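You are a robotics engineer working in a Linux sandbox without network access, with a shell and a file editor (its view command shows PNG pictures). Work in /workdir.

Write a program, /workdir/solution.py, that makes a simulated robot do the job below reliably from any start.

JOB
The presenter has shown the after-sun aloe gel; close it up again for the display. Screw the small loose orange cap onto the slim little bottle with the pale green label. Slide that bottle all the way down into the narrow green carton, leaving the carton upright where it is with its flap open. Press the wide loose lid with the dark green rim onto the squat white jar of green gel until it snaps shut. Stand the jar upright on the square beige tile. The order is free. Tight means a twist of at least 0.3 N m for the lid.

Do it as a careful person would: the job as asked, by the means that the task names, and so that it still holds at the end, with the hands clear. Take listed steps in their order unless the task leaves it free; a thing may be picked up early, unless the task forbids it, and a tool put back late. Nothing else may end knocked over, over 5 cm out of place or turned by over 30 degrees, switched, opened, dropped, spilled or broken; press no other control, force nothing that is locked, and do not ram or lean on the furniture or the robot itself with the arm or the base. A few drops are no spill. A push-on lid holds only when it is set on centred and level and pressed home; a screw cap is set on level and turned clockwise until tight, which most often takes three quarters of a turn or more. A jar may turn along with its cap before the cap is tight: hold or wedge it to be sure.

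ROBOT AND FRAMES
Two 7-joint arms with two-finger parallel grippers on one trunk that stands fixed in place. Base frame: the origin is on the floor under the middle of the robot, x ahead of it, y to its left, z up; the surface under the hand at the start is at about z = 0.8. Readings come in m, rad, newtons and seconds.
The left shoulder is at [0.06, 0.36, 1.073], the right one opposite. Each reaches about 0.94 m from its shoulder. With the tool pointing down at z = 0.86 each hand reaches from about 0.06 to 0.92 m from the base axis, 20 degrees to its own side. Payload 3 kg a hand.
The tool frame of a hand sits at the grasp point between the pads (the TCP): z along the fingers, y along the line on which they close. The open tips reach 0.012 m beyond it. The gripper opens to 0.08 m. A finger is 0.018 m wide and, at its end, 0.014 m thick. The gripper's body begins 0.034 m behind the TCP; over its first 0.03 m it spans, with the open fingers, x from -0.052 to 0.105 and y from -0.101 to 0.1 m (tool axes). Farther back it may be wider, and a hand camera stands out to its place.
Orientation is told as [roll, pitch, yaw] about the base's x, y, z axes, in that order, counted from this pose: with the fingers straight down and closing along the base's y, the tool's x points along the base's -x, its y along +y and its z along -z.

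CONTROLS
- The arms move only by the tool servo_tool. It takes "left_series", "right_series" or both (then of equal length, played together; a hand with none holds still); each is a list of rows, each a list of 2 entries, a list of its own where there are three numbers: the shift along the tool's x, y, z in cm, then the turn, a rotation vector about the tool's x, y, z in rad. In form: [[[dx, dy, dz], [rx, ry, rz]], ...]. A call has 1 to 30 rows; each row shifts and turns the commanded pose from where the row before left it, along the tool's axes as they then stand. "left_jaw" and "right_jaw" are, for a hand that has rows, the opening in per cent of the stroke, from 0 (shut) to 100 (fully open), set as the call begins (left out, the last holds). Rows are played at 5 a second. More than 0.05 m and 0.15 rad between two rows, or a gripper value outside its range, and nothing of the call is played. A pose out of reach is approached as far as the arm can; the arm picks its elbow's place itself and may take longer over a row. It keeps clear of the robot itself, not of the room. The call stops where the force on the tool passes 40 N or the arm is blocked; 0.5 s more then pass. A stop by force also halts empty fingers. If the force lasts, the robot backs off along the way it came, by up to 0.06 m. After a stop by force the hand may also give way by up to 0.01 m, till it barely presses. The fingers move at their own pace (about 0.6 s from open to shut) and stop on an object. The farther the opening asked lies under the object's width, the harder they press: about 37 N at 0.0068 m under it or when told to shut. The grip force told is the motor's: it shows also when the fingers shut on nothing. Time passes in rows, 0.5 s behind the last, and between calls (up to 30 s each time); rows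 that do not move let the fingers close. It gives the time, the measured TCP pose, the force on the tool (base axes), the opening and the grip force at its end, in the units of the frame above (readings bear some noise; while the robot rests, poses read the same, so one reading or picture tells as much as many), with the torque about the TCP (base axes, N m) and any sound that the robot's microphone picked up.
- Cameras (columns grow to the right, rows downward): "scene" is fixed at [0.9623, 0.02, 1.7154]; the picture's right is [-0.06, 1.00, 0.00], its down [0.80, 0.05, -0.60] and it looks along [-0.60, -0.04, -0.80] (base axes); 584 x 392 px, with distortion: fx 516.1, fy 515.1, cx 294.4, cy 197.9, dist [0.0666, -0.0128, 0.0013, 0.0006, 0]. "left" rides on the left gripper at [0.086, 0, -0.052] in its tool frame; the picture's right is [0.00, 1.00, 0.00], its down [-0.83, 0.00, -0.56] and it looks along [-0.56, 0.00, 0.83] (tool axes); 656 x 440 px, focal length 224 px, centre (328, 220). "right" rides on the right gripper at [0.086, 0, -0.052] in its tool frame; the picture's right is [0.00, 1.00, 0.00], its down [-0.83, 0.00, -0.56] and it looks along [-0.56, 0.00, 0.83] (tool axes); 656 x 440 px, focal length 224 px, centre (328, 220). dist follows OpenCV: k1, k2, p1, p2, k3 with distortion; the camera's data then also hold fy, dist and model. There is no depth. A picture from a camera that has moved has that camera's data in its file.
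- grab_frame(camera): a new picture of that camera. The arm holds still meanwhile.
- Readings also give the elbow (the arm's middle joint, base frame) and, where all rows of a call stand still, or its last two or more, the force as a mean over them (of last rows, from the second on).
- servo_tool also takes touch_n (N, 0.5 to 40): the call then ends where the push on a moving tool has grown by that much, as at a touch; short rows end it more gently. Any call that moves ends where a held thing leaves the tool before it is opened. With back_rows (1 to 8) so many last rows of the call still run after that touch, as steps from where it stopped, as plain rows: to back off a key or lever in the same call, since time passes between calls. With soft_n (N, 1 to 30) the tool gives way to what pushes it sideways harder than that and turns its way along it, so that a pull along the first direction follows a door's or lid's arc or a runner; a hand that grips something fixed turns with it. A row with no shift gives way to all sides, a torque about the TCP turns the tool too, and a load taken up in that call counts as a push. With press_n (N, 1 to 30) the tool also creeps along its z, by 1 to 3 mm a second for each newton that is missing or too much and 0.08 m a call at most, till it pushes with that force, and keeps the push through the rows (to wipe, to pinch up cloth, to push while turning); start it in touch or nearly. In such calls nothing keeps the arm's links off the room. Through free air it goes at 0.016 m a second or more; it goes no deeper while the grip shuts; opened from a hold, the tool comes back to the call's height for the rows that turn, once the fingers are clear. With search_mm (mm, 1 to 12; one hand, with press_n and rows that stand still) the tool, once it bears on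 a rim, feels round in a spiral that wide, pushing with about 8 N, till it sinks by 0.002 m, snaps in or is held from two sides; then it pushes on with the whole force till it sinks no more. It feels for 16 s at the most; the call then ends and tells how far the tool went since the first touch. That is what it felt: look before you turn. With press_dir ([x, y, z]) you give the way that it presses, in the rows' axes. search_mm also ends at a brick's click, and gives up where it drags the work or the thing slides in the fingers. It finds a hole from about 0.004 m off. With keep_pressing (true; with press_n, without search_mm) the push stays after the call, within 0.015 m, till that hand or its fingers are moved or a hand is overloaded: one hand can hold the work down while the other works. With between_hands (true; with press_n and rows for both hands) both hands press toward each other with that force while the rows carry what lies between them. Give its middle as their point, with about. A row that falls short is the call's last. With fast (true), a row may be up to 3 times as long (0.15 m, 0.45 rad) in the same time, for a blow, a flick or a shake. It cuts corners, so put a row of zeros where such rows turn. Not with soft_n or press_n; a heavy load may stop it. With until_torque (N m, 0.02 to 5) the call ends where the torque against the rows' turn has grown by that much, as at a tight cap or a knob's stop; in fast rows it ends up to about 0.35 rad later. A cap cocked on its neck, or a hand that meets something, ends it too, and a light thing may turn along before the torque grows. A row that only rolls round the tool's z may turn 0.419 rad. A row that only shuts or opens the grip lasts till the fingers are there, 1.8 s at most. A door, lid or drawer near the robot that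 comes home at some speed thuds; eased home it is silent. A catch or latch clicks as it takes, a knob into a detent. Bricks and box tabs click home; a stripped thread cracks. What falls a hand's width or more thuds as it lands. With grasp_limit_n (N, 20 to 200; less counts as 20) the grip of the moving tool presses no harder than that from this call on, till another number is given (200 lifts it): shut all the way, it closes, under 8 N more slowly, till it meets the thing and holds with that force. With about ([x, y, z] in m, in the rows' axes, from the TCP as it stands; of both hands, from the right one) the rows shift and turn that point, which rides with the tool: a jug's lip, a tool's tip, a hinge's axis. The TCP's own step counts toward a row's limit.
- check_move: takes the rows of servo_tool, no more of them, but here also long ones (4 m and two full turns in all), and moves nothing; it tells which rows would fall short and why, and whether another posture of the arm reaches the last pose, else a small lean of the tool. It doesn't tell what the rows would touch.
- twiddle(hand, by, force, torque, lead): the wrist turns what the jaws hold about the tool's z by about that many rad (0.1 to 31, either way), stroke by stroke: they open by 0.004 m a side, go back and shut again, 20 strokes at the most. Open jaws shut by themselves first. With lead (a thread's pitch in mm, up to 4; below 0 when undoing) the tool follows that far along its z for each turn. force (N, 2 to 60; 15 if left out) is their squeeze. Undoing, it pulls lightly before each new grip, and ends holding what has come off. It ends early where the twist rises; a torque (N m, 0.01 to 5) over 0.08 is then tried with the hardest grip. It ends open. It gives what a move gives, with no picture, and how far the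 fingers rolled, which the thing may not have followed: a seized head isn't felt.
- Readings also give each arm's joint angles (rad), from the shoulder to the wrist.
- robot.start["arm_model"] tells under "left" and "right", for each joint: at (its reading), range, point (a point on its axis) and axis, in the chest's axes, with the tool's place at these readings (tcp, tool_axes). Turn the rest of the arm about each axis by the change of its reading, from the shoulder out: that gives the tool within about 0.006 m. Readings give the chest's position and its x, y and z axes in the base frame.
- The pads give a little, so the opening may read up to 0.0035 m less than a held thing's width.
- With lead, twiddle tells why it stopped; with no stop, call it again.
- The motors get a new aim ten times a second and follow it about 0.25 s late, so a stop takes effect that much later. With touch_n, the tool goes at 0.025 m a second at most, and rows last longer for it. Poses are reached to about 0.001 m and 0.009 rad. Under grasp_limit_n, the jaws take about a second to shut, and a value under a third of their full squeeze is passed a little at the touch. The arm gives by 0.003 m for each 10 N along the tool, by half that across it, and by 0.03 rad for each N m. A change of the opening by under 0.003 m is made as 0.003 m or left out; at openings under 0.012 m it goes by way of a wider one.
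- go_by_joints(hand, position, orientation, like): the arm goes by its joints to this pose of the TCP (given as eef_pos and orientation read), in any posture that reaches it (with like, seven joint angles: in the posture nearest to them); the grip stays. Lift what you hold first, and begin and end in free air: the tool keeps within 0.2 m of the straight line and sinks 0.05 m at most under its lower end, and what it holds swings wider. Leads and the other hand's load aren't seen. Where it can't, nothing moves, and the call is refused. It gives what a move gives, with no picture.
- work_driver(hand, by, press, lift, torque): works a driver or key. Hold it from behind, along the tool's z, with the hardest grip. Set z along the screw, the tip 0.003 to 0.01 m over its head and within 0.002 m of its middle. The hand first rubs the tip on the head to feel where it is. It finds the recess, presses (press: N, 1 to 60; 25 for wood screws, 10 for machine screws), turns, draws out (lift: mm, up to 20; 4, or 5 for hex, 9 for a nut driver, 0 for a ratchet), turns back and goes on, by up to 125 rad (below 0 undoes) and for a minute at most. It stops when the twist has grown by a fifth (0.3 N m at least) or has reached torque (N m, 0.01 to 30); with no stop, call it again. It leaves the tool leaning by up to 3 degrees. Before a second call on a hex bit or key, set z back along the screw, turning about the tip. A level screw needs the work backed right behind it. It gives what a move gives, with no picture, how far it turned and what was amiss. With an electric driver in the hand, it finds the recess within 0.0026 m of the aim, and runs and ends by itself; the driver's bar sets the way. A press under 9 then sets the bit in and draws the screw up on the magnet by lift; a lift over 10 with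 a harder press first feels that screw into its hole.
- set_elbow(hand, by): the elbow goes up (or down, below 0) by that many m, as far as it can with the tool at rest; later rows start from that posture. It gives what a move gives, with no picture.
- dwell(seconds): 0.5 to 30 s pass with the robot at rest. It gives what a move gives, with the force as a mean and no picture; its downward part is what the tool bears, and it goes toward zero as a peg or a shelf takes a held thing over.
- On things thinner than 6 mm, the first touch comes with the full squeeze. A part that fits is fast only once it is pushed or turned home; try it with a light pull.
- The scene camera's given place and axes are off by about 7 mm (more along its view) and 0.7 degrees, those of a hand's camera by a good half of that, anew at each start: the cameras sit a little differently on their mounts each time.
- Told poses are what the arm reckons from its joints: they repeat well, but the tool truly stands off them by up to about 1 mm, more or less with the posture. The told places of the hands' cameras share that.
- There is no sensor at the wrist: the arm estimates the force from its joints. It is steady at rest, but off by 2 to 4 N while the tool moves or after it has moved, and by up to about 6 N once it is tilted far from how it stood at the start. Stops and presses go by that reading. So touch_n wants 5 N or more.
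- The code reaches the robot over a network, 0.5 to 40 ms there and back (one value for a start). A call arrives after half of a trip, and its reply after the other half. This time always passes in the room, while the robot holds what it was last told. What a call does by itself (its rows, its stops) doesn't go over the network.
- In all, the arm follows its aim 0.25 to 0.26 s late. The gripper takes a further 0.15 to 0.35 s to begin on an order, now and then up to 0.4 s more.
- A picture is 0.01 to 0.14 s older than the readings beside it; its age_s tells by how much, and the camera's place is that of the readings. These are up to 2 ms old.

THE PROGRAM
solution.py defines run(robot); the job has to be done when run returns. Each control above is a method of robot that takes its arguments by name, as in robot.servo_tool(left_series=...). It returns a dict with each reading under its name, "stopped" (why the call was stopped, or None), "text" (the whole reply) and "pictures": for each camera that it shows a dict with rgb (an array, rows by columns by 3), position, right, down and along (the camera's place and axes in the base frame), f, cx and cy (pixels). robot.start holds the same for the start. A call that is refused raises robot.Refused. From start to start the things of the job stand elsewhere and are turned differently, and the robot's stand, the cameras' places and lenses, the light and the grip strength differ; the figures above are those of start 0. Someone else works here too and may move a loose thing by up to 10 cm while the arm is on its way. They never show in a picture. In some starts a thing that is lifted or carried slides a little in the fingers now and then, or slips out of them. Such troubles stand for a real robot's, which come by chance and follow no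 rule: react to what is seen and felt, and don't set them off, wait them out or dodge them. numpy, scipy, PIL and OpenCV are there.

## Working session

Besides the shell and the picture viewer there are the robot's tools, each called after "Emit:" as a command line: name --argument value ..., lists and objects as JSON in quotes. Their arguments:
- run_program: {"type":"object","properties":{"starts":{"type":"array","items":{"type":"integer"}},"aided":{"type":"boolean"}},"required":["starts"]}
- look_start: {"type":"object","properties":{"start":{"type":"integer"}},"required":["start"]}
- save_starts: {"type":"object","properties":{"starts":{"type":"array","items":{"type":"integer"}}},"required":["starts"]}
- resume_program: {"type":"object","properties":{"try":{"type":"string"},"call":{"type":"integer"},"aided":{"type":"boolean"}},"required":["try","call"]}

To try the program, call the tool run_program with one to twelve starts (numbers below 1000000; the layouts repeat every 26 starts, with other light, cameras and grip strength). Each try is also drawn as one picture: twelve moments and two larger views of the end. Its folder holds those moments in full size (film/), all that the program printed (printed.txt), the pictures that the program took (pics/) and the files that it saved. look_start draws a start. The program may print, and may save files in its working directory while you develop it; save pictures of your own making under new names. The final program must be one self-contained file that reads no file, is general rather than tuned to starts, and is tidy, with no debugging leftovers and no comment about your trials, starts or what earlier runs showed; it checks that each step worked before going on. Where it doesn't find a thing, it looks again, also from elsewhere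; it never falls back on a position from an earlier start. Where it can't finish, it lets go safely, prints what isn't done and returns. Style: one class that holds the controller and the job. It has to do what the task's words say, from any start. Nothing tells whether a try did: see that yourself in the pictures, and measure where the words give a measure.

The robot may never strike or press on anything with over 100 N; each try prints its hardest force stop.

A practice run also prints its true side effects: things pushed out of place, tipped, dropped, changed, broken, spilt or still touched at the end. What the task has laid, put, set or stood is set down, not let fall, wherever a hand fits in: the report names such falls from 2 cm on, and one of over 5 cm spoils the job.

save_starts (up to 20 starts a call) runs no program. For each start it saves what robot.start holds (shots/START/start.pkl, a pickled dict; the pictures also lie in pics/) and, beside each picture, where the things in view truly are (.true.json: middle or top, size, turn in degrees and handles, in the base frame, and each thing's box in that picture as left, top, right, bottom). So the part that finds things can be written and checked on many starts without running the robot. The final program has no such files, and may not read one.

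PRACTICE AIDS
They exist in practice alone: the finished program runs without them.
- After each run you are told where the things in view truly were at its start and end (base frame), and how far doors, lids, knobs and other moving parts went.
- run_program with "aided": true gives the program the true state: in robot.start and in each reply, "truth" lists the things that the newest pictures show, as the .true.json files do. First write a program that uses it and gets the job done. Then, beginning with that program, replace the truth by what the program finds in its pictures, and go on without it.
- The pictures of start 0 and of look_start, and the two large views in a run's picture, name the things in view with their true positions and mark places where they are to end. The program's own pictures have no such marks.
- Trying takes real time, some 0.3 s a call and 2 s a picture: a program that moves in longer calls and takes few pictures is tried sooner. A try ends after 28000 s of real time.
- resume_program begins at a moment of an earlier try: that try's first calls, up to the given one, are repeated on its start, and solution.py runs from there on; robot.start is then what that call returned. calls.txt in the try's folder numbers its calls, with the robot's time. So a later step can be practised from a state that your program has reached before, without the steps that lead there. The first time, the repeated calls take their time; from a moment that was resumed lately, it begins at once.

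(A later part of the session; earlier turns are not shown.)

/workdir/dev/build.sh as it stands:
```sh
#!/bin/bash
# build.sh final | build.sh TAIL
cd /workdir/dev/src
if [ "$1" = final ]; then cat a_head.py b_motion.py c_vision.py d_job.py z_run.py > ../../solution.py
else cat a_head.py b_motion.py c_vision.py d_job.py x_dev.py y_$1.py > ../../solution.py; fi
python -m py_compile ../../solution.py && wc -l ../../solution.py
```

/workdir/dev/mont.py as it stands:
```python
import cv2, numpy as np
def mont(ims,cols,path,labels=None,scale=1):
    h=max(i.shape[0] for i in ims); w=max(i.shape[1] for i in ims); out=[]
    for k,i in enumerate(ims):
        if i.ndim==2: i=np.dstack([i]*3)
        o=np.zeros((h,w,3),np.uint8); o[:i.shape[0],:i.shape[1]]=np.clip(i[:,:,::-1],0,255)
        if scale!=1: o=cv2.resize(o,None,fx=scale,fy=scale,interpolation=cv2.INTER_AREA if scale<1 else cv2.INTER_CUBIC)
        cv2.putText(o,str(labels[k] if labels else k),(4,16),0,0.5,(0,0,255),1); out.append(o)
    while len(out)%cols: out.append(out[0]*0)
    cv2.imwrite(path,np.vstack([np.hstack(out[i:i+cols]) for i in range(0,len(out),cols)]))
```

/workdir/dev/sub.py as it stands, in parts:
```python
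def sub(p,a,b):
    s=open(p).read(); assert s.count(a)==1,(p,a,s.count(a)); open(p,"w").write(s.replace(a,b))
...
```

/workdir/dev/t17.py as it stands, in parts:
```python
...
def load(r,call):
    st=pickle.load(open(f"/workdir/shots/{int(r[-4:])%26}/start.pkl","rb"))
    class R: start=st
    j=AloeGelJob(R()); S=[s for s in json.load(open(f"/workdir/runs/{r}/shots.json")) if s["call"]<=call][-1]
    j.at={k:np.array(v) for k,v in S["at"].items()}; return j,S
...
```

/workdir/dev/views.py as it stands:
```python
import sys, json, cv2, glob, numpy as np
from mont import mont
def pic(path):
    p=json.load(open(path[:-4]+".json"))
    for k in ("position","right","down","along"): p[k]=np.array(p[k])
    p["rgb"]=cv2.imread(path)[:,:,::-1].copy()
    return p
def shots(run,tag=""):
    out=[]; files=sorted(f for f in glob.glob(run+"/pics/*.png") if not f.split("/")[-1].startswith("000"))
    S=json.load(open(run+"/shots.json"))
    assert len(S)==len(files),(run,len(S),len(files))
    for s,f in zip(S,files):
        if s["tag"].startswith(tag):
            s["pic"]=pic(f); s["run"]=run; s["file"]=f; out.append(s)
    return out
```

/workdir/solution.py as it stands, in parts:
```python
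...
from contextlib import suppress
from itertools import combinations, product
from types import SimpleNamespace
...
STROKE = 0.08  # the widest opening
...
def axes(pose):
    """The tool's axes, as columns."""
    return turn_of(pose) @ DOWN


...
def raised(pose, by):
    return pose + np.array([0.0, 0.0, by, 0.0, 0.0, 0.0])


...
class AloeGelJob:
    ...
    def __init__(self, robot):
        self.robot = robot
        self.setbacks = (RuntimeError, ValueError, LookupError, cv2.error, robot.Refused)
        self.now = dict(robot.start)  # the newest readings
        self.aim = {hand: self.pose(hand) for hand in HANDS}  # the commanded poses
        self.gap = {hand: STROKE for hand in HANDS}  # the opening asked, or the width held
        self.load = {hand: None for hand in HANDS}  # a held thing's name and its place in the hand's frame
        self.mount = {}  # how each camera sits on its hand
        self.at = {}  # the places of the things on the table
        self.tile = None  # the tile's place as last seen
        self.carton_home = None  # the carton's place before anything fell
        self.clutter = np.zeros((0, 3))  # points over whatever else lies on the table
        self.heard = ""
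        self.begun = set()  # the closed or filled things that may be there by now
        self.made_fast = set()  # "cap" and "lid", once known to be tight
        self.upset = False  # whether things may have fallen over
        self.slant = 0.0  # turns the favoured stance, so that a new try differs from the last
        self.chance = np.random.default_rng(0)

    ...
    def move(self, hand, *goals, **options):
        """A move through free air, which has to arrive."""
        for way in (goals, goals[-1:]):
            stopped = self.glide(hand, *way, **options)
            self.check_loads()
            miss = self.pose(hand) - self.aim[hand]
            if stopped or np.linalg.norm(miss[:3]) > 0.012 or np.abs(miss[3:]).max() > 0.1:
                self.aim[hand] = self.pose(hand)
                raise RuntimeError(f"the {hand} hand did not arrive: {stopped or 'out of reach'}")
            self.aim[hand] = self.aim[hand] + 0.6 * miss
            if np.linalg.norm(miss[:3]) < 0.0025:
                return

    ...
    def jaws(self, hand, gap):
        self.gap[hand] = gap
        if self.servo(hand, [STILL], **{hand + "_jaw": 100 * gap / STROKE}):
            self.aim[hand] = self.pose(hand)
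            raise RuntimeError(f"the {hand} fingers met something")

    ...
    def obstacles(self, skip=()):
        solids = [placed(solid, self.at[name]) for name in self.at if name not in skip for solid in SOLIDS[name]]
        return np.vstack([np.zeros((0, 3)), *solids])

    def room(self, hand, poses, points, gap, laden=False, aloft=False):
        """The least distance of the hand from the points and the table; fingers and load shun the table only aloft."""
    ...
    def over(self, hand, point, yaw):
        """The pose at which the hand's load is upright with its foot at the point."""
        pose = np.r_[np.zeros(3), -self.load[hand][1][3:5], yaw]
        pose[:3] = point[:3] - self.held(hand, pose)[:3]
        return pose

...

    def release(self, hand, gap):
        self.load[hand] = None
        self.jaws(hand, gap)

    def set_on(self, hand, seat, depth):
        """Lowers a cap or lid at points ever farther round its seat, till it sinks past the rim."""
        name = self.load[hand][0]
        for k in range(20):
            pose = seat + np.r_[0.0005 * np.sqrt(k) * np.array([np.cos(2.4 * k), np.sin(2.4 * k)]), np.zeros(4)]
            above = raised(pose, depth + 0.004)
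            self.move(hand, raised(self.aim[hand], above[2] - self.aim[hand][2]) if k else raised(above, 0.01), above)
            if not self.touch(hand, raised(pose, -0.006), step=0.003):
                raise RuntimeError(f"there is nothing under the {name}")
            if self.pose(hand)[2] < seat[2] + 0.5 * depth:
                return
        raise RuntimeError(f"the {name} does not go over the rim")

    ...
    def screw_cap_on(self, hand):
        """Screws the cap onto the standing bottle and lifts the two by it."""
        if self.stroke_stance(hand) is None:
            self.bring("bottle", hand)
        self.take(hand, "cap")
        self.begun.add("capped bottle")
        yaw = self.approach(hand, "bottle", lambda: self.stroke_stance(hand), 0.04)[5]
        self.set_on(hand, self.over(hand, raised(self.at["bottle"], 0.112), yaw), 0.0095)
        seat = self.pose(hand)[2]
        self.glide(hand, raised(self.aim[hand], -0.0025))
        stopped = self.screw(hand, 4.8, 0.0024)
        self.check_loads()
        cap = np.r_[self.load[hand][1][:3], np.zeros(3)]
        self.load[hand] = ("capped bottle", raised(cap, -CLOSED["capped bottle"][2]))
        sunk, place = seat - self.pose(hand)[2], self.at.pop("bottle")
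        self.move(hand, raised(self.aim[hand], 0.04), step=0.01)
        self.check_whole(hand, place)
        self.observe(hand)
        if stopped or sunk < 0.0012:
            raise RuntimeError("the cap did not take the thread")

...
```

```bash
cd /workdir/runs; ls 030_start3034 029_start3034 | head -40; sed -n '/box_bottle\/touch/,+8p' 030_start3034/out.txt | cut -c1-260; cat /workdir/dev/ends.py; for d in 02[0-9]* 030*; do [ -f $d/out.txt ] && grep -A1 "box_bottle/touch" $d/out.txt | tail -2 | sed 's/Tz.*g[0-9.]* //' | cut -c1-220 | sed "s/^/$d /"; done
```

```text
029_start3034:
calls.txt
film
film.png
pics
printed.txt
solution.py

030_start3034:
calls.txt
film
film.png
out.txt
pics
printed.txt
shots.json
solution.py
99 t158 box_bottle/touch l [0.4747,-0.0842,0.9514][-0.003,0.052,-0.88] F[-1.0,-0.2,1.5] Tz0.04/-0.09 o0.0224 g37.1    bottle[0.472,-0.081,0.883]y-167t0 cap[0.472,-0.081,0.94]y5t0
100 t159 release/jaws l [0.4748,-0.0843,0.9511][-0.003,0.052,-0.88] F[-1.1,-0.2,1.1] Tz0.05/-0.09 o0.0324 g0.1    bottle[0.476,-0.077,0.883]y-169t1 cap[0.475,-0.078,0.939]y3t1
101 t161 box_bottle/park l [0.4784,-0.0878,1.0619][-0.003,0.052,-0.88] F[-1.0,-1.2,0.5] Tz-0.32/-0.04 o0.0324 g0.1    bottle[0.48,-0.078,0.863]y-171t0 cap[0.48,-0.078,0.919]y1t0 carton[0.474,-0.079,0.868]y43t0
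102 t165 box_bottle/park l [0.3293,0.5597,1.198][-0.002,0.0,-0.002] F[-1.4,0.5,0.9] Tz-0.06/0.0 o0.0324 g0.0    
103 t168 pick/jaws r [0.3315,-0.5603,1.1988][0.002,-0.002,0.0] F[0.9,1.0,-0.3] Tz0.01/-0.08 o0.08 g0.1    
104 t172 approach/travel r [0.6516,-0.0894,0.9995][0.004,0.0,0.337] F[0.5,2.0,-0.3] Tz-0.01/-0.15 o0.08 g0.1    
  # shot 18 approach/observe
  # saw lid True (0.94, [0.0, -0.4, 0.0]) []
106 t173 approach/travel r [0.6506,-0.0911,0.8542][0.0,0.0,0.342] F[0.3,0.3,-0.7] Tz0.02/-0.14 o0.08 g0.0    
import sys,glob,pickle,numpy as np,cv2
from views import pic
from mont import mont
SC=pickle.load(open("scenes.pkl","rb"))
def px(p,P):
    d=P-p["position"]; z=d@p["along"]; return np.array([p["cx"]+p["f"]*(d@p["right"])/z,p["cy"]+p["f"]*(d@p["down"])/z]),z
ims=[];labs=[]
for r in sorted(glob.glob("/workdir/runs/"+sys.argv[1]+"*")):
    n=int(r.split("start")[1]); L=n%26
    at=SC[L][0] if L in SC else {23:dict(carton=[.547,-.111],tile=[.413,.011]),24:dict(carton=[.45,0],tile=[.45,-.2])}[L]; P=[pic(f) for f in sorted(glob.glob(r+"/pics/*.png"))[-4:]]
    for name,z,size in (("carton",.93,.045),("tile",.84,.07)):
        X=np.r_[at[name][:2],z]
        def merit(p):
            (u,v),d=px(p,X); ray=p["position"]-X
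            return (ray[2]/np.linalg.norm(ray) if name=="carton" else -abs(ray[2]/np.linalg.norm(ray)-.8)) -10*(not(25<u<630 and 20<v<270))
        p=max(P,key=merit); (u,v),d=px(p,X); h=size*p["f"]/d
        M=np.array([[80/h,0,80-80*u/h],[0,80/h,80-80*v/h]]); ims.append(cv2.warpAffine(p["rgb"],M,(160,160),flags=cv2.INTER_CUBIC)); labs.append(n)
mont(ims,8,"v/a.png",labs)
020_start2011 76 t123 box_bottle/touch l [0.4917,0.218,0.9497][-0.01,-0.005,-0.525] F[0.3,0.6,-1.0]    bottle[0.491,0.218,0.881]y-154t1 cap[0.491,0.218,0.937]y-80t1
020_start2011 77 t124 release/jaws l [0.4918,0.2181,0.9497][-0.01,-0.005,-0.525] F[0.6,1.1,-0.2]    bottle[0.492,0.219,0.863]y-154t0 cap[0.492,0.219,0.919]y-80t0
020_start2013 78 t138 box_bottle/touch l [0.4152,0.044,0.9509][0.002,0.011,-0.223] F[-0.4,-0.2,-0.9]    bottle[0.414,0.044,0.881]y55t0 cap[0.414,0.044,0.937]y-64t0
020_start2013 79 t139 release/jaws l [0.4151,0.0441,0.952][0.002,0.009,-0.223] F[-0.2,-0.4,-0.9]    bottle[0.414,0.044,0.863]y56t0 cap[0.414,0.044,0.92]y-64t0
020_start2014 67 t110 box_bottle/touch l [0.4547,-0.2829,0.9498][-0.007,0.012,-1.389] F[0.2,0.3,0.2]    bottle[0.454,-0.282,0.881]y-94t0 cap[0.454,-0.282,0.938]y-139t0
020_start2014 68 t111 release/jaws l [0.455,-0.2828,0.9496][-0.009,0.01,-1.389] F[0.2,0.5,0.4]    bottle[0.456,-0.282,0.863]y-94t1 carton[0.453,-0.281,0.868]y161t1 cap[0.455,-0.282,0.92]y-139t1
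020_start2015 64 t106 box_bottle/touch l [0.5375,-0.1949,0.9489][0.002,0.0,-1.262] F[0.5,2.1,1.6]    bottle[0.538,-0.196,0.881]y124t0 cap[0.538,-0.196,0.938]y-97t0
020_start2015 65 t107 release/jaws l [0.5376,-0.1949,0.9491][0.002,0.0,-1.262] F[0.4,2.5,1.5]    bottle[0.535,-0.197,0.863]y125t0 carton[0.537,-0.197,0.868]y171t0 cap[0.535,-0.197,0.92]y-97t0
020_start2018 66 t112 box_bottle/touch l [0.397,0.0427,0.9492][0.002,0.014,-0.388] F[1.4,-0.8,-0.4]    bottle[0.396,0.043,0.881]y31t0 cap[0.396,0.043,0.937]y-17t0
020_start2018 67 t113 release/jaws l [0.3971,0.0425,0.9497][0.0,0.014,-0.388] F[1.4,-0.9,1.2]    bottle[0.395,0.042,0.863]y32t0 cap[0.395,0.042,0.919]y-15t0 carton[0.396,0.043,0.868]y96t0
020_start2020 90 t146 box_bottle/touch l [0.4701,-0.0798,0.9515][-0.007,-0.002,-0.869] F[0.4,0.5,2.4]    bottle[0.471,-0.08,0.884]y118t0 cap[0.47,-0.08,0.94]y-59t0
020_start2020 91 t147 release/jaws l [0.4701,-0.0798,0.9516][-0.007,-0.002,-0.869] F[0.4,0.6,2.4]    bottle[0.471,-0.08,0.863]y118t0 cap[0.471,-0.08,0.919]y-59t0
020_start2021 75 t120 box_bottle/touch l [0.3682,-0.052,0.9498][0.002,0.009,-1.497] F[0.7,1.0,2.2]    bottle[0.368,-0.052,0.881]y17t0 cap[0.368,-0.051,0.938]y-143t0
020_start2021 76 t121 release/jaws l [0.3685,-0.0521,0.9498][0.005,0.009,-1.492] F[1.7,2.1,4.1]    bottle[0.368,-0.052,0.863]y18t0 cap[0.368,-0.052,0.919]y-142t0
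020_start2022 77 t127 box_bottle/touch l [0.5243,0.1212,0.9514][-0.002,0.001,-0.51] F[1.2,-0.3,0.8]    bottle[0.525,0.12,0.884]y-8t0 cap[0.525,0.121,0.94]y-27t0
020_start2022 78 t128 release/jaws l [0.5243,0.122,0.9511][-0.002,0.001,-0.51] F[1.9,-0.8,0.9]    bottle[0.519,0.12,0.863]y-10t0 cap[0.519,0.12,0.919]y-29t0
020_start2023 60 t106 box_bottle/touch l [0.3583,-0.12,0.9518][0.01,-0.002,-1.087] F[-0.5,0.7,0.1]    bottle[0.358,-0.12,0.884]y84t0 cap[0.358,-0.119,0.94]y170t0
020_start2023 61 t107 release/jaws l [0.3583,-0.12,0.9519][0.01,-0.002,-1.087] F[-0.8,0.7,0.9]    bottle[0.366,-0.115,0.863]y83t0 cap[0.366,-0.115,0.919]y169t0 carton[0.36,-0.119,0.868]y57t0
020_start2024 78 t132 box_bottle/touch l [0.4348,0.0742,0.9507][-0.01,-0.002,-0.829] F[-0.4,-1.6,-1.5]    bottle[0.434,0.074,0.882]y82t0 cap[0.434,0.075,0.939]y-98t0
020_start2024 79 t133 release/jaws l [0.4349,0.0742,0.9507][-0.01,-0.002,-0.829] F[-0.2,-1.5,-0.9]    bottle[0.434,0.074,0.863]y82t0 cap[0.434,0.074,0.919]y-98t0
020_start2025 74 t120 box_bottle/touch l [0.5477,-0.1125,0.9501][-0.003,0.026,-0.394] F[0.7,2.0,0.9]    bottle[0.544,-0.111,0.881]y-19t0 cap[0.544,-0.111,0.938]y24t0
020_start2025 75 t121 release/jaws l [0.5478,-0.1125,0.9502][-0.003,0.026,-0.394] F[0.0,0.9,0.2]    bottle[0.546,-0.11,0.863]y-21t1 carton[0.547,-0.11,0.868]y-85t1 cap[0.546,-0.109,0.92]y22t1
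021_start2010 139 t232 box_bottle/touch l [0.415,0.0652,0.9493][0.0,-0.002,-1.171] F[-0.8,-0.9,-0.9]    bottle[0.415,0.065,0.881]y-110t0 cap[0.415,0.065,0.938]y171t0
021_start2010 140 t233 release/jaws l [0.4151,0.0651,0.9496][0.003,0.007,-1.171] F[-0.2,-0.9,0.5]    bottle[0.415,0.066,0.863]y-110t0 cap[0.415,0.066,0.92]y171t0
021_start2011 156 t256 box_bottle/touch l [0.4903,0.2182,0.9504][0.011,-0.002,-1.03] F[-1.2,0.3,-0.5]    bottle[0.491,0.218,0.883]y-92t0 cap[0.491,0.218,0.939]y75t0
021_start2011 157 t257 release/jaws l [0.4903,0.2182,0.9505][0.011,-0.002,-1.03] F[-1.2,0.2,0.2]    bottle[0.496,0.221,0.863]y-91t0 carton[0.491,0.217,0.868]y-119t0 cap[0.496,0.221,0.919]y76t0
021_start2013 159 t258 box_bottle/touch l [0.4109,0.0405,0.9514][-0.007,0.003,-2.365] F[0.5,0.7,-0.4]    bottle[0.414,0.044,0.883]y-57t0 cap[0.414,0.043,0.94]y-105t0
021_start2013 160 t259 release/jaws l [0.411,0.0405,0.9516][-0.007,0.003,-2.365] F[0.5,0.6,-0.3]    bottle[0.413,0.044,0.863]y-56t0 cap[0.413,0.044,0.919]y-105t0
021_start2015 202 t321 box_bottle/touch l [0.5372,-0.1929,0.9506][-0.002,0.004,-1.259] F[1.6,-0.1,0.7]    bottle[0.538,-0.195,0.883]y-53t0 cap[0.538,-0.195,0.94]y60t0
021_start2015 203 t322 release/jaws l [0.5374,-0.1929,0.9515][-0.002,0.004,-1.259] F[1.2,0.5,0.8]    bottle[0.531,-0.197,0.863]y-54t0 carton[0.537,-0.196,0.868]y170t0 cap[0.531,-0.197,0.919]y59t0
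021_start2019 123 t200 box_bottle/touch l [0.4097,0.1745,0.951][0.002,0.011,0.49] F[-0.6,-0.1,-0.2]    bottle[0.41,0.174,0.883]y-21t0 cap[0.41,0.174,0.939]y-58t0
021_start2019 124 t201 release/jaws l [0.4097,0.1746,0.951][0.002,0.011,0.492] F[-0.4,-0.2,0.6]    bottle[0.416,0.164,0.863]y-21t0 cap[0.416,0.164,0.92]y-58t0 carton[0.412,0.17,0.868]y145t0
021_start2021 140 t228 box_bottle/touch l [0.3667,-0.0521,0.95][-0.005,0.021,0.647] F[0.9,1.3,0.3]    bottle[0.366,-0.053,0.882]y-143t0 cap[0.366,-0.053,0.939]y-159t0
021_start2021 141 t230 release/jaws l [0.3667,-0.0521,0.9502][-0.005,0.021,0.656] F[0.1,1.1,0.3]    bottle[0.366,-0.053,0.863]y-143t0 cap[0.366,-0.053,0.919]y-158t0
022_start2001 111 t313 box_bottle/touch l [0.3912,0.0876,0.9509][-0.007,0.061,-0.003] F[0.6,-1.1,0.3] ('E',[0.0259,0.256,1.381],[-0.48,-0.35,1.18,2.55,0.5,0.84,0.3])   bottle[0.388,0.088,0.883]y21t0 cap[0.388,0.088,0.94]y-86t0
022_start2001 112 t314 release/jaws l [0.3914,0.0875,0.9509][-0.007,0.061,-0.003] F[0.7,-1.1,1.0] ('E',[0.0259,0.256,1.381],[-0.48,-0.35,1.18,2.55,0.5,0.84,0.3])   bottle[0.387,0.095,0.863]y21t0 cap[0.387,0.095,0.919]y-87t0
023_start2010 81 t134 box_bottle/touch l [0.4161,0.0642,0.9515][-0.005,0.043,-1.171] F[1.0,-1.1,-1.0]    bottle[0.416,0.066,0.884]y-117t0 cap[0.416,0.066,0.941]y-92t0
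023_start2010 82 t135 release/jaws l [0.4162,0.0642,0.9515][-0.005,0.043,-1.171] F[1.2,-1.3,-1.0]    bottle[0.422,0.068,0.863]y-117t0 cap[0.422,0.068,0.919]y-93t0 carton[0.415,0.066,0.868]y174t0
023_start2011 183 t308 box_bottle/touch l [0.4919,0.2178,0.9504][0.002,0.0,-0.028] F[0.3,0.5,0.9]    bottle[0.492,0.218,0.888]y-133t0 cap[0.492,0.218,0.944]y-59t0
023_start2011 184 t309 release/jaws l [0.492,0.2177,0.9505][0.002,0.0,-0.028] F[0.3,0.6,1.7]    bottle[0.492,0.218,0.863]y-133t0 cap[0.492,0.218,0.919]y-59t0
023_start2013 159 t277 box_bottle/touch l [0.414,0.0437,0.9499][0.0,0.024,-0.225] F[0.5,0.1,0.1]    bottle[0.412,0.044,0.881]y129t0 cap[0.412,0.044,0.938]y60t0
023_start2013 160 t278 release/jaws l [0.414,0.0436,0.95][0.0,0.024,-0.225] F[0.6,0.5,0.4]    bottle[0.413,0.045,0.863]y129t1 carton[0.413,0.044,0.868]y-75t1 cap[0.413,0.046,0.92]y60t1
023_start2016 69 t114 box_bottle/touch l [0.4109,0.0779,0.9497][0.005,-0.014,-0.74] F[-0.9,0.0,0.0]    bottle[0.409,0.081,0.881]y118t0 cap[0.409,0.081,0.938]y-39t0
023_start2016 70 t115 release/jaws l [0.411,0.0779,0.9501][0.003,-0.012,-0.742] F[-1.0,-0.4,2.2]    bottle[0.414,0.084,0.863]y119t1 carton[0.41,0.08,0.868]y78t1 cap[0.414,0.084,0.92]y-38t1
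023_start2018 65 t109 box_bottle/touch l [0.3967,0.0426,0.9494][-0.009,0.047,-0.389] F[-1.3,-0.2,0.8]    bottle[0.395,0.043,0.881]y50t0 cap[0.395,0.043,0.937]y3t0
023_start2018 66 t110 release/jaws l [0.3968,0.0424,0.9497][-0.009,0.047,-0.389] F[-1.0,-0.7,1.5]    bottle[0.394,0.044,0.863]y51t0 cap[0.394,0.044,0.92]y3t0 carton[0.396,0.044,0.868]y97t0
023_start2020 94 t150 box_bottle/touch l [0.4703,-0.0796,0.9491][-0.005,0.0,-0.871] F[0.6,1.4,1.5]    bottle[0.471,-0.079,0.881]y-166t1 cap[0.47,-0.079,0.938]y18t1
023_start2020 95 t150 release/jaws l [0.4703,-0.0796,0.9492][-0.005,-0.002,-0.871] F[0.7,1.3,1.4]    bottle[0.471,-0.08,0.863]y-166t0 cap[0.471,-0.08,0.919]y18t0
026_start2028 79 t126 box_bottle/touch l [0.5168,-0.1863,0.9494][0.002,-0.019,-0.859] F[0.5,0.9,1.1]    bottle[0.515,-0.185,0.882]y92t0 cap[0.515,-0.185,0.938]y-91t0
026_start2028 80 t127 release/jaws l [0.5168,-0.1862,0.9496][0.003,-0.019,-0.859] F[0.4,0.8,1.7]    bottle[0.512,-0.189,0.863]y91t0 cap[0.513,-0.189,0.92]y-91t0 carton[0.515,-0.185,0.868]y-112t0
026_start2029 80 t126 box_bottle/touch l [0.5281,0.1091,0.9505][0.0,0.019,-1.117] F[-1.2,-0.6,3.6]    bottle[0.527,0.111,0.883]y-123t0 cap[0.527,0.111,0.939]y-62t0
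026_start2029 81 t128 release/jaws l [0.5282,0.109,0.9503][0.0,0.019,-1.117] F[-1.2,-0.2,4.9]    bottle[0.531,0.117,0.863]y-114t0 carton[0.528,0.115,0.868]y-3t0 cap[0.531,0.117,0.919]y-53t0
026_start2030 82 t137 box_bottle/touch l [0.3952,0.2454,0.9506][-0.005,0.0,0.627] F[1.5,0.0,0.2]    bottle[0.395,0.245,0.883]y176t0 cap[0.395,0.245,0.939]y71t0
026_start2030 83 t138 release/jaws l [0.3953,0.2454,0.9506][-0.005,0.0,0.627] F[1.5,-0.1,0.9]    bottle[0.4,0.241,0.863]y174t0 cap[0.4,0.241,0.919]y69t0
026_start2031 75 t118 box_bottle/touch l [0.3412,-0.2403,0.9488][0.0,0.03,-1.869] F[-1.1,0.2,0.4]    bottle[0.34,-0.24,0.88]y-5t0 cap[0.34,-0.24,0.937]y-93t0
026_start2031 76 t119 release/jaws l [0.3413,-0.2401,0.9489][-0.005,0.032,-1.869] F[-1.0,0.1,0.7]    bottle[0.345,-0.245,0.863]y-3t0 cap[0.345,-0.245,0.919]y-91t0 carton[0.34,-0.242,0.868]y135t0
026_start2032 67 t114 box_bottle/touch l [0.5823,-0.168,0.9508][-0.004,0.01,-1.56] F[-0.7,0.8,0.5]    bottle[0.582,-0.171,0.883]y-140t0 cap[0.582,-0.17,0.939]y-37t0
026_start2032 68 t115 release/jaws l [0.5823,-0.168,0.9509][-0.004,0.01,-1.56] F[-0.6,0.8,1.2]    bottle[0.579,-0.164,0.863]y-145t0 carton[0.583,-0.17,0.868]y152t0 cap[0.579,-0.164,0.919]y-42t0
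026_start2033 79 t124 box_bottle/touch l [0.3795,-0.0571,0.9514][0.0,0.016,-1.056] F[-0.2,-0.3,0.2]    bottle[0.379,-0.056,0.884]y10t0 cap[0.379,-0.056,0.94]y-32t0
026_start2033 80 t125 release/jaws l [0.3796,-0.0571,0.9514][0.0,0.016,-1.056] F[-1.3,0.1,0.8]    bottle[0.387,-0.052,0.863]y11t0 cap[0.387,-0.052,0.919]y-31t0 carton[0.381,-0.055,0.868]y-179t0
026_start2034 65 t114 box_bottle/touch l [0.4662,0.0844,0.95][-0.008,-0.028,0.389] F[0.4,0.9,3.1]    bottle[0.465,0.084,0.882]y124t0 cap[0.464,0.084,0.938]y1t0
026_start2034 66 t115 release/jaws l [0.4663,0.0841,0.9501][-0.008,-0.03,0.389] F[1.3,-0.9,3.6]    bottle[0.464,0.083,0.864]y127t2 carton[0.464,0.085,0.869]y-39t2 cap[0.464,0.084,0.92]y4t2
026_start2035 80 t132 box_bottle/touch l [0.3752,0.0661,0.9494][0.005,0.016,-1.457] F[0.0,0.5,-0.2]    bottle[0.375,0.066,0.881]y168t0 cap[0.375,0.066,0.938]y-64t0
026_start2035 81 t133 release/jaws l [0.3752,0.0661,0.9495][0.005,0.014,-1.457] F[-0.1,0.3,0.6]    bottle[0.371,0.067,0.863]y165t1 cap[0.372,0.067,0.92]y-66t1 carton[0.376,0.066,0.868]y-22t1
026_start2036 87 t139 box_bottle/touch l [0.4152,0.062,0.9499][0.002,-0.047,-1.171] F[-0.6,-1.1,-1.3]    bottle[0.414,0.066,0.882]y-163t1 cap[0.413,0.067,0.938]y-141t1
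026_start2036 88 t140 release/jaws l [0.4152,0.062,0.9497][-0.002,-0.049,-1.171] F[-0.4,-1.4,2.0]    bottle[0.412,0.062,0.863]y-150t0 cap[0.412,0.062,0.919]y-127t0 carton[0.415,0.064,0.868]y174t0
026_start2037 101 t170 box_bottle/touch l [0.4929,0.2165,0.9488][0.002,0.023,-0.518] F[-1.0,1.7,-0.7]    bottle[0.491,0.218,0.881]y-59t0 cap[0.491,0.218,0.938]y88t0
026_start2037 102 t171 release/jaws l [0.4929,0.2165,0.9489][0.002,0.023,-0.518] F[-0.3,1.1,0.2]    bottle[0.484,0.212,0.863]y-57t0 carton[0.489,0.215,0.868]y-118t0 cap[0.484,0.212,0.919]y89t0
026_start2038 65 t108 box_bottle/touch l [0.4254,-0.0438,0.9511][-0.007,0.047,-0.608] F[0.6,0.3,1.4]    bottle[0.421,-0.041,0.883]y-124t0 cap[0.421,-0.042,0.94]y-19t0
026_start2038 66 t109 release/jaws l [0.4255,-0.0438,0.9512][-0.007,0.047,-0.608] F[0.8,0.8,1.5]    bottle[0.423,-0.037,0.863]y-124t0 carton[0.421,-0.04,0.868]y-153t0 cap[0.423,-0.037,0.92]y-19t0
027_start2039 122 t454 box_bottle/touch l [0.4068,0.1005,0.9509][0.0,0.002,-0.042] F[1.7,-1.5,-0.9]    bottle[0.406,0.1,0.888]y76t0 cap[0.406,0.1,0.944]y-47t0
027_start2039 123 t455 release/jaws l [0.4068,0.1004,0.951][0.0,0.002,-0.042] F[1.7,-1.4,-0.2]    bottle[0.406,0.1,0.863]y76t0 cap[0.406,0.1,0.919]y-47t0
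030_start3028 93 t149 box_bottle/touch r [0.4543,-0.2802,0.9492][-0.014,0.0,0.749] F[-1.0,0.9,2.0]    bottle[0.454,-0.281,0.886]y-44t0 cap[0.454,-0.281,0.943]y-88t0
030_start3028 94 t150 release/jaws r [0.4545,-0.2804,0.9492][-0.016,0.0,0.749] F[-0.9,-0.2,4.0]    bottle[0.454,-0.28,0.863]y-44t0 cap[0.454,-0.28,0.919]y-88t0
030_start3034 99 t158 box_bottle/touch l [0.4747,-0.0842,0.9514][-0.003,0.052,-0.88] F[-1.0,-0.2,1.5]    bottle[0.472,-0.081,0.883]y-167t0 cap[0.472,-0.081,0.94]y5t0
030_start3034 100 t159 release/jaws l [0.4748,-0.0843,0.9511][-0.003,0.052,-0.88] F[-1.1,-0.2,1.1]    bottle[0.476,-0.077,0.883]y-169t1 cap[0.475,-0.078,0.939]y3t1
030_start3035 80 t130 box_bottle/touch l [0.3678,-0.0496,0.9514][0.0,-0.001,-1.489] F[-1.2,0.1,0.3]    bottle[0.368,-0.051,0.884]y77t1 cap[0.368,-0.051,0.94]y-84t1
030_start3035 81 t131 release/jaws l [0.3678,-0.0495,0.9512][0.0,0.007,-1.489] F[-0.7,-0.2,0.8]    bottle[0.368,-0.051,0.863]y77t0 cap[0.368,-0.051,0.919]y-84t0
030_start3039 64 t111 box_bottle/touch l [0.5538,-0.1134,0.9505][0.007,0.07,-0.403] F[0.9,0.2,3.9]    bottle[0.546,-0.11,0.882]y-66t1 cap[0.545,-0.11,0.938]y-23t1
030_start3039 65 t112 release/jaws l [0.5534,-0.1139,0.9507][0.005,0.07,-0.405] F[0.9,-0.4,4.0]    bottle[0.546,-0.108,0.864]y-66t2 carton[0.548,-0.109,0.869]y-85t2 cap[0.547,-0.106,0.92]y-23t2
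```

```bash
cd /workdir/runs; cat 029_start3028/printed.txt 028_start3028/printed.txt 2>/dev/null; ls -d 028* 029*; sed -n 40,75p 029_start3028/calls.txt | cut -c1-260; echo; cat 029_start3031/printed.txt; sed -n 30,75p 029_start3031/calls.txt | cut -c1-200
```

```text
Setback: the right hand did not arrive: out of reach
028_start3016
028_start3017
028_start3018
028_start3019
028_start3020
028_start3021
028_start3022
028_start3023
028_start3024
028_start3025
028_start3026
028_start3027
029_start3028
029_start3029
029_start3030
029_start3031
029_start3032
029_start3033
029_start3034
029_start3035
029_start3036
029_start3037
029_start3038
029_start3039
40 58.4 s servo_tool
41 64.9 s servo_tool
42 67.7 s servo_tool
43 69.2 s servo_tool
44 69.2 s grab_frame
45 69.5 s grab_frame
46 77.4 s servo_tool
47 78.8 s servo_tool
48 78.8 s grab_frame
49 80.0 s servo_tool
50 81.5 s servo_tool
51 86.4 s servo_tool
52 87.8 s servo_tool
53 89.1 s servo_tool
54 90.4 s servo_tool
55 91.4 s servo_tool
56 92.3 s servo_tool
57 93.2 s servo_tool
58 94.1 s servo_tool
59 95.0 s servo_tool
60 96.2 s servo_tool
61 97.1 s servo_tool
62 98.0 s servo_tool
63 98.9 s servo_tool
64 100.0 s servo_tool
65 100.9 s servo_tool
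66 101.8 s servo_tool
67 102.8 s servo_tool
68 103.7 s servo_tool
69 105.0 s servo_tool
70 106.5 s servo_tool
71 108.3 s servo_tool
72 113.0 s servo_tool
73 117.9 s servo_tool
74 119.4 s servo_tool
75 122.3 s servo_tool

Setback: the cap does not get tight
30 45.6 s servo_tool
31 52.1 s servo_tool
32 54.8 s servo_tool
33 56.3 s servo_tool
34 56.3 s grab_frame
35 56.4 s grab_frame
36 63.5 s servo_tool
37 63.5 s grab_frame
38 64.7 s servo_tool
39 65.4 s servo_tool
40 70.4 s servo_tool
41 71.7 s servo_tool
42 73.4 s servo_tool
43 74.9 s servo_tool
44 75.8 s servo_tool
45 76.8 s servo_tool
46 77.7 s servo_tool
47 78.6 s servo_tool
48 79.5 s servo_tool
49 80.4 s servo_tool
50 81.3 s servo_tool
51 82.2 s servo_tool
52 83.1 s servo_tool
53 84.0 s servo_tool
54 84.9 s servo_tool
55 85.8 s servo_tool
56 86.7 s servo_tool
57 87.8 s servo_tool
58 88.8 s servo_tool
59 89.7 s servo_tool
60 91.0 s servo_tool
61 92.5 s servo_tool
62 97.4 s servo_tool
63 99.1 s servo_tool
64 99.1 s grab_frame
65 104.0 s servo_tool
66 108.2 s servo_tool
67 109.3 s servo_tool
68 110.3 s servo_tool
69 111.2 s servo_tool
70 113.7 s servo_tool
71 114.8 s servo_tool
72 116.9 s servo_tool
73 116.9 s grab_frame
74 119.4 s servo_tool
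75 120.9 s servo_tool
```

```bash
cd /workdir/dev; cp -r src old/src_c7; cat sub.py; cat > e70.py <<'EOF'
from sub import *
sub(D,'''    def release(self, hand, gap):
        self.load[hand] = None
        self.jaws(hand, gap)

    def set_on(self, hand, seat, depth):
        """Lowers a cap or lid at points ever farther round its seat, till it sinks past the rim."""
        name = self.load[hand][0]
        for k in range(20):
            pose = seat + np.r_[0.0005 * np.sqrt(k) * np.array([np.cos(2.4 * k), np.sin(2.4 * k)]), np.zeros(4)]
''','''    def release(self, hand, gap):
        """Opens the fingers, at first only just clear of the load, so that they do not flick it aside."""
        self.load[hand] = None
        self.jaws(hand, self.gap[hand] + 0.003)
        self.jaws(hand, gap)

    def set_on(self, hand, seat, yaws, depth):
        """Lowers a cap or lid at points ever farther round its seat, at these yaws in turn, till it passes the rim."""
        name = self.load[hand][0]
        for k, yaw in zip(range(20), cycle(yaws)):
            aside = 0.0005 * np.sqrt(k) * np.array([np.cos(2.4 * k), np.sin(2.4 * k), 0.0])
            pose = self.over(hand, seat[:3] + aside, yaw)
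''')
sub(D,'if self.pose(hand)[2] < seat[2] + 0.5 * depth:','if self.pose(hand)[2] < pose[2] + 0.5 * depth:')
sub(D,'self.set_on(hand, self.over(hand, raised(self.at["bottle"], 0.112), yaw), 0.0095)','self.set_on(hand, raised(self.at["bottle"], 0.112), [yaw], 0.0095)')
sub(D,'''        self.heard = ""
        self.set_on(hand, self.over(hand, raised(self.at["jar"], 0.0448), yaw), 0.0045)
''','''        seat, others = raised(self.at["jar"], 0.0448), self.obstacles(("jar",))
        twisted = max(yaw - 0.2, yaw + 0.2, key=lambda to: self.room(hand, [self.over(hand, seat, to)], others, STROKE))
        self.heard = ""
        self.set_on(hand, seat, [yaw, twisted], 0.0045)
''')
sub(A,'from itertools import combinations, product','from itertools import combinations, cycle, product')
sub(B,'''            if stopped or np.linalg.norm(miss[:3]) > 0.012 or np.abs(miss[3:]).max() > 0.1:
''','''            askew = Rotation.from_matrix(axes(self.pose(hand)).T @ axes(self.aim[hand])).magnitude()
            if stopped or np.linalg.norm(miss[:3]) > 0.012 or askew > 0.1:
''')
EOF
python e70.py; ./build.sh plain; python -c "import ast;ast.parse(open('/workdir/solution.py').read())"; grep -n "set_on\|release(" src/*.py
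```

```text
def sub(p,a,b):
    s=open(p).read(); assert s.count(a)==1,(p,a,s.count(a)); open(p,"w").write(s.replace(a,b))
def between(p,a,b,new):
    s=open(p).read(); i=s.index(a); k=s.index(b,i); open(p,"w").write(s[:i]+new+s[k:])
A,B,C,D,X="src/a_head.py","src/b_motion.py","src/c_vision.py","src/d_job.py","src/x_dev.py"
1285 ../../solution.py
src/d_job.py:124:        self.release(hand, GRIP[name][2])
src/d_job.py:127:    def release(self, hand, gap):
src/d_job.py:133:    def set_on(self, hand, seat, yaws, depth):
src/d_job.py:241:        self.set_on(hand, raised(self.at["bottle"], 0.112), [yaw], 0.0095)
src/d_job.py:331:        self.release(hand, 0.032)
src/d_job.py:394:        self.set_on(hand, seat, [yaw, twisted], 0.0045)
src/d_job.py:440:                self.release(hand, GRIP[self.load[hand][0]][2])
```

Emit:
run_program --starts '[3028,3031,3034,3039,2019,2025]' --aided true

```text
start 3028: the program ran to its end; ended at 214 s after 129 calls; force stops 0; side effects: none; picture: runs/031_start3028/film.png
truly, at the start (base frame, m): aloe gel bottle middle [0.384, 0.022, 0.861], turned 108.0 degrees; gel carton top [0.454, -0.28, 0.802], turned 162.0 degrees; aloe gel jar middle [0.491, 0.257, 0.825], turned -87.0 degrees; swatch tile middle [0.314, -0.265, 0.806], turned 139.0 degrees; gel carton lid middle [0.441, -0.318, 0.94], turned to 170.0 degrees (shut 0.0, open 170.0); gel carton tuck flap middle [0.436, -0.335, 0.95], turned to 19.5 degrees (shut 0.0, open 80.0); blue shuttlecock middle [0.655, -0.268, 0.821], turned 25.0 degrees; pink shuttlecock middle [0.668, -0.166, 0.821], turned -41.0 degrees; gel carton middle [0.454, -0.28, 0.868], turned 162.0 degrees; lid middle [0.55, -0.09, 0.805], turned -90.0 degrees; face mask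 box lid middle [0.904, -0.105, 1.005], turned to -0.0 degrees (shut 0.0, open 170.0); diving mask middle [0.716, -0.436, 0.85], turned -90.0 degrees; face mask sachet middle [0.748, -0.04, 0.807]; lid middle [0.38, 0.23, 0.808], turned -90.0 degrees; face mask sachet middle [0.75, -0.04, 0.802]; face mask box middle [0.904, -0.105, 0.902], turned -89.0 degrees
truly, at the end (base frame, m): gel carton top [0.454, -0.28, 0.802], turned 162.0 degrees; aloe gel jar middle [0.324, -0.27, 0.837], turned -111.0 degrees; swatch tile middle [0.314, -0.265, 0.806], turned 139.0 degrees; water mist bottle trigger middle [0.48, -0.669, 0.98], turned to -0.0 degrees (shut 0.0, open 20.0); gel carton tuck flap middle [0.436, -0.335, 0.95], turned to 19.5 degrees (shut 0.0, open 80.0); gel carton lid middle [0.441, -0.318, 0.94], turned to 170.0 degrees (shut 0.0, open 170.0); water mist bottle middle [0.48, -0.7, 0.912], turned -90.0 degrees; makeup brush middle [0.32, -0.63, 0.816], turned -70.0 degrees; lid middle [0.455, -0.28, 0.919], turned -80.0 degrees; lid middle [0.324, -0.27, 0.86], turned -85.0 degrees
truly, parts that move: gel carton lid turns from 0 (shut) to 170 (open) degrees: 170 at the start, 170 to 170 on the way, 170 at the end; gel carton tuck flap turns from 0 (shut) to 80 (open) degrees: 19.5 at the start, 19.5 to 19.5 on the way, 19.5 at the end; face mask box lid turns from 0 (shut) to 170 (open) degrees: -0 at the start, -0 to -0 on the way, -0 at the end; water mist bottle trigger turns from 0 (shut) to 20 (open) degrees: -0 at the start, -0 to -0 on the way, -0 at the end; body mask box lid turns from 0 (shut) to 170 (open) degrees: -0 at the start, -0 to -0 on the way, -0 at the end

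start 3031: the program ran to its end; ended at 172 s after 109 calls; force stops 0; side effects: none; picture: runs/031_start3031/film.png
truly, at the start (base frame, m): aloe gel bottle middle [0.557, 0.206, 0.861], turned -82.0 degrees; gel carton top [0.407, -0.034, 0.802], turned 65.0 degrees; aloe gel jar middle [0.532, 0.073, 0.825], turned 27.0 degrees; swatch tile middle [0.395, -0.38, 0.806], turned 39.0 degrees; blue shuttlecock middle [0.705, -0.268, 0.821], turned 25.0 degrees; lid middle [0.6, -0.09, 0.805], turned -90.0 degrees; pink shuttlecock middle [0.718, -0.166, 0.821], turned -41.0 degrees; lid middle [0.43, 0.23, 0.808], turned -90.0 degrees; gel carton lid middle [0.371, -0.017, 0.94], turned to 170.0 degrees (shut 0.0, open 170.0); gel carton tuck flap middle [0.355, -0.01, 0.95], turned to 19.5 degrees (shut 0.0, open 80.0); gel carton middle [0.407, -0.034, 0.868], turned 65.0 degrees; diving mask middle [0.766, -0.436, 0.85], turned -90.0 degrees; snorkel middle [0.786, -0.446, 0.824], turned -90.0 degrees; face mask sachet middle [0.798, -0.04, 0.807]; face mask sachet middle [0.8, -0.04, 0.802]; face mask box lid middle [0.954, -0.105, 1.005], turned to -0.0 degrees (shut 0.0, open 170.0)
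truly, at the end (base frame, m): aloe gel bottle middle [0.398, -0.042, 0.863], turned 132.0 degrees; gel carton top [0.402, -0.037, 0.802], turned 63.0 degrees; aloe gel jar middle [0.397, -0.38, 0.837], turned 11.0 degrees; swatch tile middle [0.395, -0.38, 0.806], turned 39.0 degrees; water mist bottle trigger middle [0.53, -0.669, 0.98], turned to -0.0 degrees (shut 0.0, open 20.0); lid middle [0.397, -0.38, 0.86], turned -103.0 degrees; water mist bottle middle [0.53, -0.7, 0.912], turned -90.0 degrees; makeup brush middle [0.37, -0.63, 0.816], turned -70.0 degrees
truly, parts that move: gel carton lid turns from 0 (shut) to 170 (open) degrees: 170 at the start, 170 to 170 on the way, 170 at the end; gel carton tuck flap turns from 0 (shut) to 80 (open) degrees: 19.5 at the start, 19.5 to 19.6 on the way, 19.6 at the end; face mask box lid turns from 0 (shut) to 170 (open) degrees: -0 at the start, -0 to -0 on the way, -0 at the end; water mist bottle trigger turns from 0 (shut) to 20 (open) degrees: -0 at the start, -0 to -0 on the way, -0 at the end

start 3034: the program ran to its end; ended at 229 s after 148 calls; force stops 0; side effects: none; picture: runs/031_start3034/film.png
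truly, at the start (base frame, m): aloe gel bottle middle [0.406, 0.239, 0.861], turned -47.0 degrees; gel carton top [0.471, -0.08, 0.802], turned 40.0 degrees; aloe gel jar middle [0.504, 0.169, 0.825], turned -172.0 degrees; swatch tile middle [0.539, -0.232, 0.806], turned 170.0 degrees; gel carton lid middle [0.445, -0.049, 0.94], turned to 170.0 degrees (shut 0.0, open 170.0); lid middle [0.48, 0.23, 0.808], turned -90.0 degrees; gel carton tuck flap middle [0.434, -0.036, 0.95], turned to 19.5 degrees (shut 0.0, open 80.0); pink shuttlecock middle [0.768, -0.166, 0.821], turned -41.0 degrees; lid middle [0.65, -0.09, 0.805], turned -90.0 degrees; gel carton middle [0.471, -0.08, 0.868], turned 40.0 degrees; blue shuttlecock middle [0.755, -0.268, 0.821], turned 25.0 degrees; face mask box lid middle [1.004, -0.105, 1.005], turned to -0.0 degrees (shut 0.0, open 170.0); face mask sachet middle [0.848, -0.04, 0.807]; face mask sachet middle [0.85, -0.04, 0.802]; blue badminton racket middle [0.861, 0.284, 0.814], turned 110.0 degrees; face mask sachet middle [0.812, 0.035, 0.804]
truly, at the end (base frame, m): gel carton top [0.471, -0.08, 0.802], turned 39.0 degrees; aloe gel jar middle [0.539, -0.232, 0.837], turned 176.0 degrees; swatch tile middle [0.539, -0.232, 0.806], turned 170.0 degrees; water mist bottle trigger middle [0.58, -0.669, 0.98], turned to -0.0 degrees (shut 0.0, open 20.0); makeup brush middle [0.42, -0.63, 0.816], turned -70.0 degrees; water mist bottle middle [0.58, -0.7, 0.912], turned -90.0 degrees
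truly, parts that move: gel carton lid turns from 0 (shut) to 170 (open) degrees: 170 at the start, 170 to 170 on the way, 170 at the end; gel carton tuck flap turns from 0 (shut) to 80 (open) degrees: 19.5 at the start, 19.5 to 19.6 on the way, 19.6 at the end; face mask box lid turns from 0 (shut) to 170 (open) degrees: -0 at the start, -0 to -0 on the way, -0 at the end; water mist bottle trigger turns from 0 (shut) to 20 (open) degrees: -0 at the start, -0 to -0 on the way, -0 at the end; kitchen scale tare button slides from 0 (shut) to 2 (open) mm: -0 at the start, -0 to -0 on the way, -0 at the end

start 3039: the program ran to its end; ended at 180 s after 106 calls; force stops 0; side effects: none; picture: runs/031_start3039/film.png
truly, at the start (base frame, m): aloe gel bottle middle [0.587, 0.379, 0.861], turned 61.0 degrees; gel carton top [0.547, -0.111, 0.802], turned -85.0 degrees; aloe gel jar middle [0.5, 0.322, 0.825], turned -79.0 degrees; swatch tile middle [0.413, 0.011, 0.806], turned -66.0 degrees; gel carton tuck flap middle [0.604, -0.105, 0.95], turned to 19.5 degrees (shut 0.0, open 80.0); gel carton lid middle [0.587, -0.107, 0.94], turned to 170.0 degrees (shut 0.0, open 170.0); gel carton middle [0.547, -0.111, 0.868], turned -85.0 degrees; lid middle [0.6, 0.01, 0.805], turned -90.0 degrees; pink shuttlecock middle [0.718, -0.066, 0.821], turned -41.0 degrees; lid middle [0.43, 0.33, 0.808], turned -90.0 degrees; blue shuttlecock middle [0.705, -0.168, 0.821], turned 25.0 degrees; face mask sachet middle [0.762, 0.135, 0.804]; face mask sachet middle [0.798, 0.06, 0.807]; face mask sachet middle [0.8, 0.06, 0.802]; face mask sachet middle [0.77, 0.252, 0.802]; face mask box lid middle [0.954, -0.005, 1.005], turned to -0.0 degrees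 (shut 0.0, open 170.0)
truly, at the end (base frame, m): gel carton top [0.547, -0.111, 0.802], turned -84.0 degrees; aloe gel jar middle [0.411, 0.01, 0.837], turned -149.0 degrees; swatch tile middle [0.413, 0.011, 0.806], turned -66.0 degrees; water mist bottle trigger middle [0.53, -0.569, 0.98], turned to -0.0 degrees (shut 0.0, open 20.0); water mist bottle middle [0.53, -0.6, 0.912], turned -90.0 degrees; makeup brush middle [0.37, -0.53, 0.816], turned -70.0 degrees
truly, parts that move: gel carton tuck flap turns from 0 (shut) to 80 (open) degrees: 19.5 at the start, 19.5 to 19.6 on the way, 19.6 at the end; gel carton lid turns from 0 (shut) to 170 (open) degrees: 170 at the start, 170 to 170 on the way, 170 at the end; face mask box lid turns from 0 (shut) to 170 (open) degrees: -0 at the start, -0 to -0 on the way, -0 at the end; body mask box lid turns from 0 (shut) to 170 (open) degrees: -0 at the start, -0 to -0 on the way, -0 at the end; water mist bottle trigger turns from 0 (shut) to 20 (open) degrees: -0 at the start, -0 to -0 on the way, -0 at the end

start 2019: the program ran to its end; ended at 186 s after 111 calls; force stops 0; side effects: none; picture: runs/031_start2019/film.png
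truly, at the start (base frame, m): aloe gel bottle middle [0.571, 0.298, 0.861], turned 33.0 degrees; gel carton top [0.41, 0.174, 0.802], turned 147.0 degrees; aloe gel jar middle [0.468, 0.026, 0.825], turned -135.0 degrees; swatch tile middle [0.468, -0.302, 0.806], turned 174.0 degrees; gel carton lid middle [0.388, 0.14, 0.94], turned to 170.0 degrees (shut 0.0, open 170.0); lid middle [0.48, 0.28, 0.808], turned -90.0 degrees; gel carton middle [0.41, 0.174, 0.868], turned 147.0 degrees; lid middle [0.65, -0.04, 0.805], turned -90.0 degrees; blue shuttlecock middle [0.755, -0.218, 0.821], turned 25.0 degrees; pink shuttlecock middle [0.768, -0.116, 0.821], turned -41.0 degrees; face mask sachet middle [0.82, 0.202, 0.802]; blue badminton racket middle [0.861, 0.334, 0.814], turned 110.0 degrees; face mask sachet middle [0.812, 0.085, 0.804]; diving mask middle [0.817, -0.385, 0.85], turned -90.0 degrees
truly, at the end (base frame, m): aloe gel bottle middle [0.41, 0.173, 0.863], turned -22.0 degrees; gel carton top [0.41, 0.175, 0.802], turned 147.0 degrees; aloe gel jar middle [0.47, -0.302, 0.837], turned 128.0 degrees; swatch tile middle [0.468, -0.302, 0.806], turned 175.0 degrees; water mist bottle trigger middle [0.58, -0.619, 0.98], turned to -0.0 degrees (shut 0.0, open 20.0); makeup brush middle [0.42, -0.58, 0.816], turned -70.0 degrees; water mist bottle middle [0.58, -0.65, 0.912], turned -90.0 degrees; lid middle [0.47, -0.302, 0.86], turned -120.0 degrees
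truly, parts that move: gel carton lid turns from 0 (shut) to 170 (open) degrees: 170 at the start, 170 to 170 on the way, 170 at the end; gel carton tuck flap turns from 0 (shut) to 80 (open) degrees: 19.5 at the start, 19.5 to 19.7 on the way, 19.7 at the end; water mist bottle trigger turns from 0 (shut) to 20 (open) degrees: -0 at the start, -0 to -0 on the way, -0 at the end; body mask box lid turns from 0 (shut) to 170 (open) degrees: -0 at the start, -0 to -0 on the way, -0 at the end; face mask box lid turns from 0 (shut) to 170 (open) degrees: -0 at the start, -0 to -0 on the way, -0 at the end

start 2025: the program ran to its end; ended at 180 s after 109 calls; force stops 0; side effects: none; picture: runs/031_start2025/film.png
truly, at the start (base frame, m): aloe gel bottle middle [0.587, 0.379, 0.861], turned 61.0 degrees; gel carton top [0.547, -0.111, 0.802], turned -85.0 degrees; aloe gel jar middle [0.5, 0.322, 0.825], turned -79.0 degrees; swatch tile middle [0.413, 0.011, 0.806], turned -66.0 degrees; gel carton tuck flap middle [0.604, -0.105, 0.95], turned to 19.5 degrees (shut 0.0, open 80.0); gel carton lid middle [0.587, -0.107, 0.94], turned to 170.0 degrees (shut 0.0, open 170.0); gel carton middle [0.547, -0.111, 0.868], turned -85.0 degrees; lid middle [0.6, 0.01, 0.805], turned -90.0 degrees; pink shuttlecock middle [0.718, -0.066, 0.821], turned -41.0 degrees; face mask sachet middle [0.798, 0.06, 0.807]; blue shuttlecock middle [0.705, -0.168, 0.821], turned 25.0 degrees; face mask sachet middle [0.8, 0.06, 0.802]; face mask sachet middle [0.762, 0.135, 0.804]; face mask box lid middle [0.954, -0.005, 1.005], turned to -0.0 degrees (shut 0.0, open 170.0); lid middle [0.43, 0.33, 0.808], turned -90.0 degrees; body mask box lid middle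 [0.954, 0.174, 1.005], turned to -0.0 degrees (shut 0.0, open 170.0)
truly, at the end (base frame, m): gel carton top [0.547, -0.111, 0.802], turned -85.0 degrees; aloe gel jar middle [0.411, 0.009, 0.837], turned -118.0 degrees; swatch tile middle [0.413, 0.011, 0.806], turned -66.0 degrees; water mist bottle trigger middle [0.53, -0.569, 0.98], turned to -0.0 degrees (shut 0.0, open 20.0); water mist bottle middle [0.53, -0.6, 0.912], turned -90.0 degrees; makeup brush middle [0.37, -0.53, 0.816], turned -70.0 degrees
truly, parts that move: gel carton tuck flap turns from 0 (shut) to 80 (open) degrees: 19.5 at the start, 19.5 to 19.6 on the way, 19.6 at the end; gel carton lid turns from 0 (shut) to 170 (open) degrees: 170 at the start, 170 to 170 on the way, 170 at the end; face mask box lid turns from 0 (shut) to 170 (open) degrees: -0 at the start, -0 to -0 on the way, -0 at the end; body mask box lid turns from 0 (shut) to 170 (open) degrees: -0 at the start, -0 to -0 on the way, -0 at the end; water mist bottle trigger turns from 0 (shut) to 20 (open) degrees: -0 at the start, -0 to -0 on the way, -0 at the end
```

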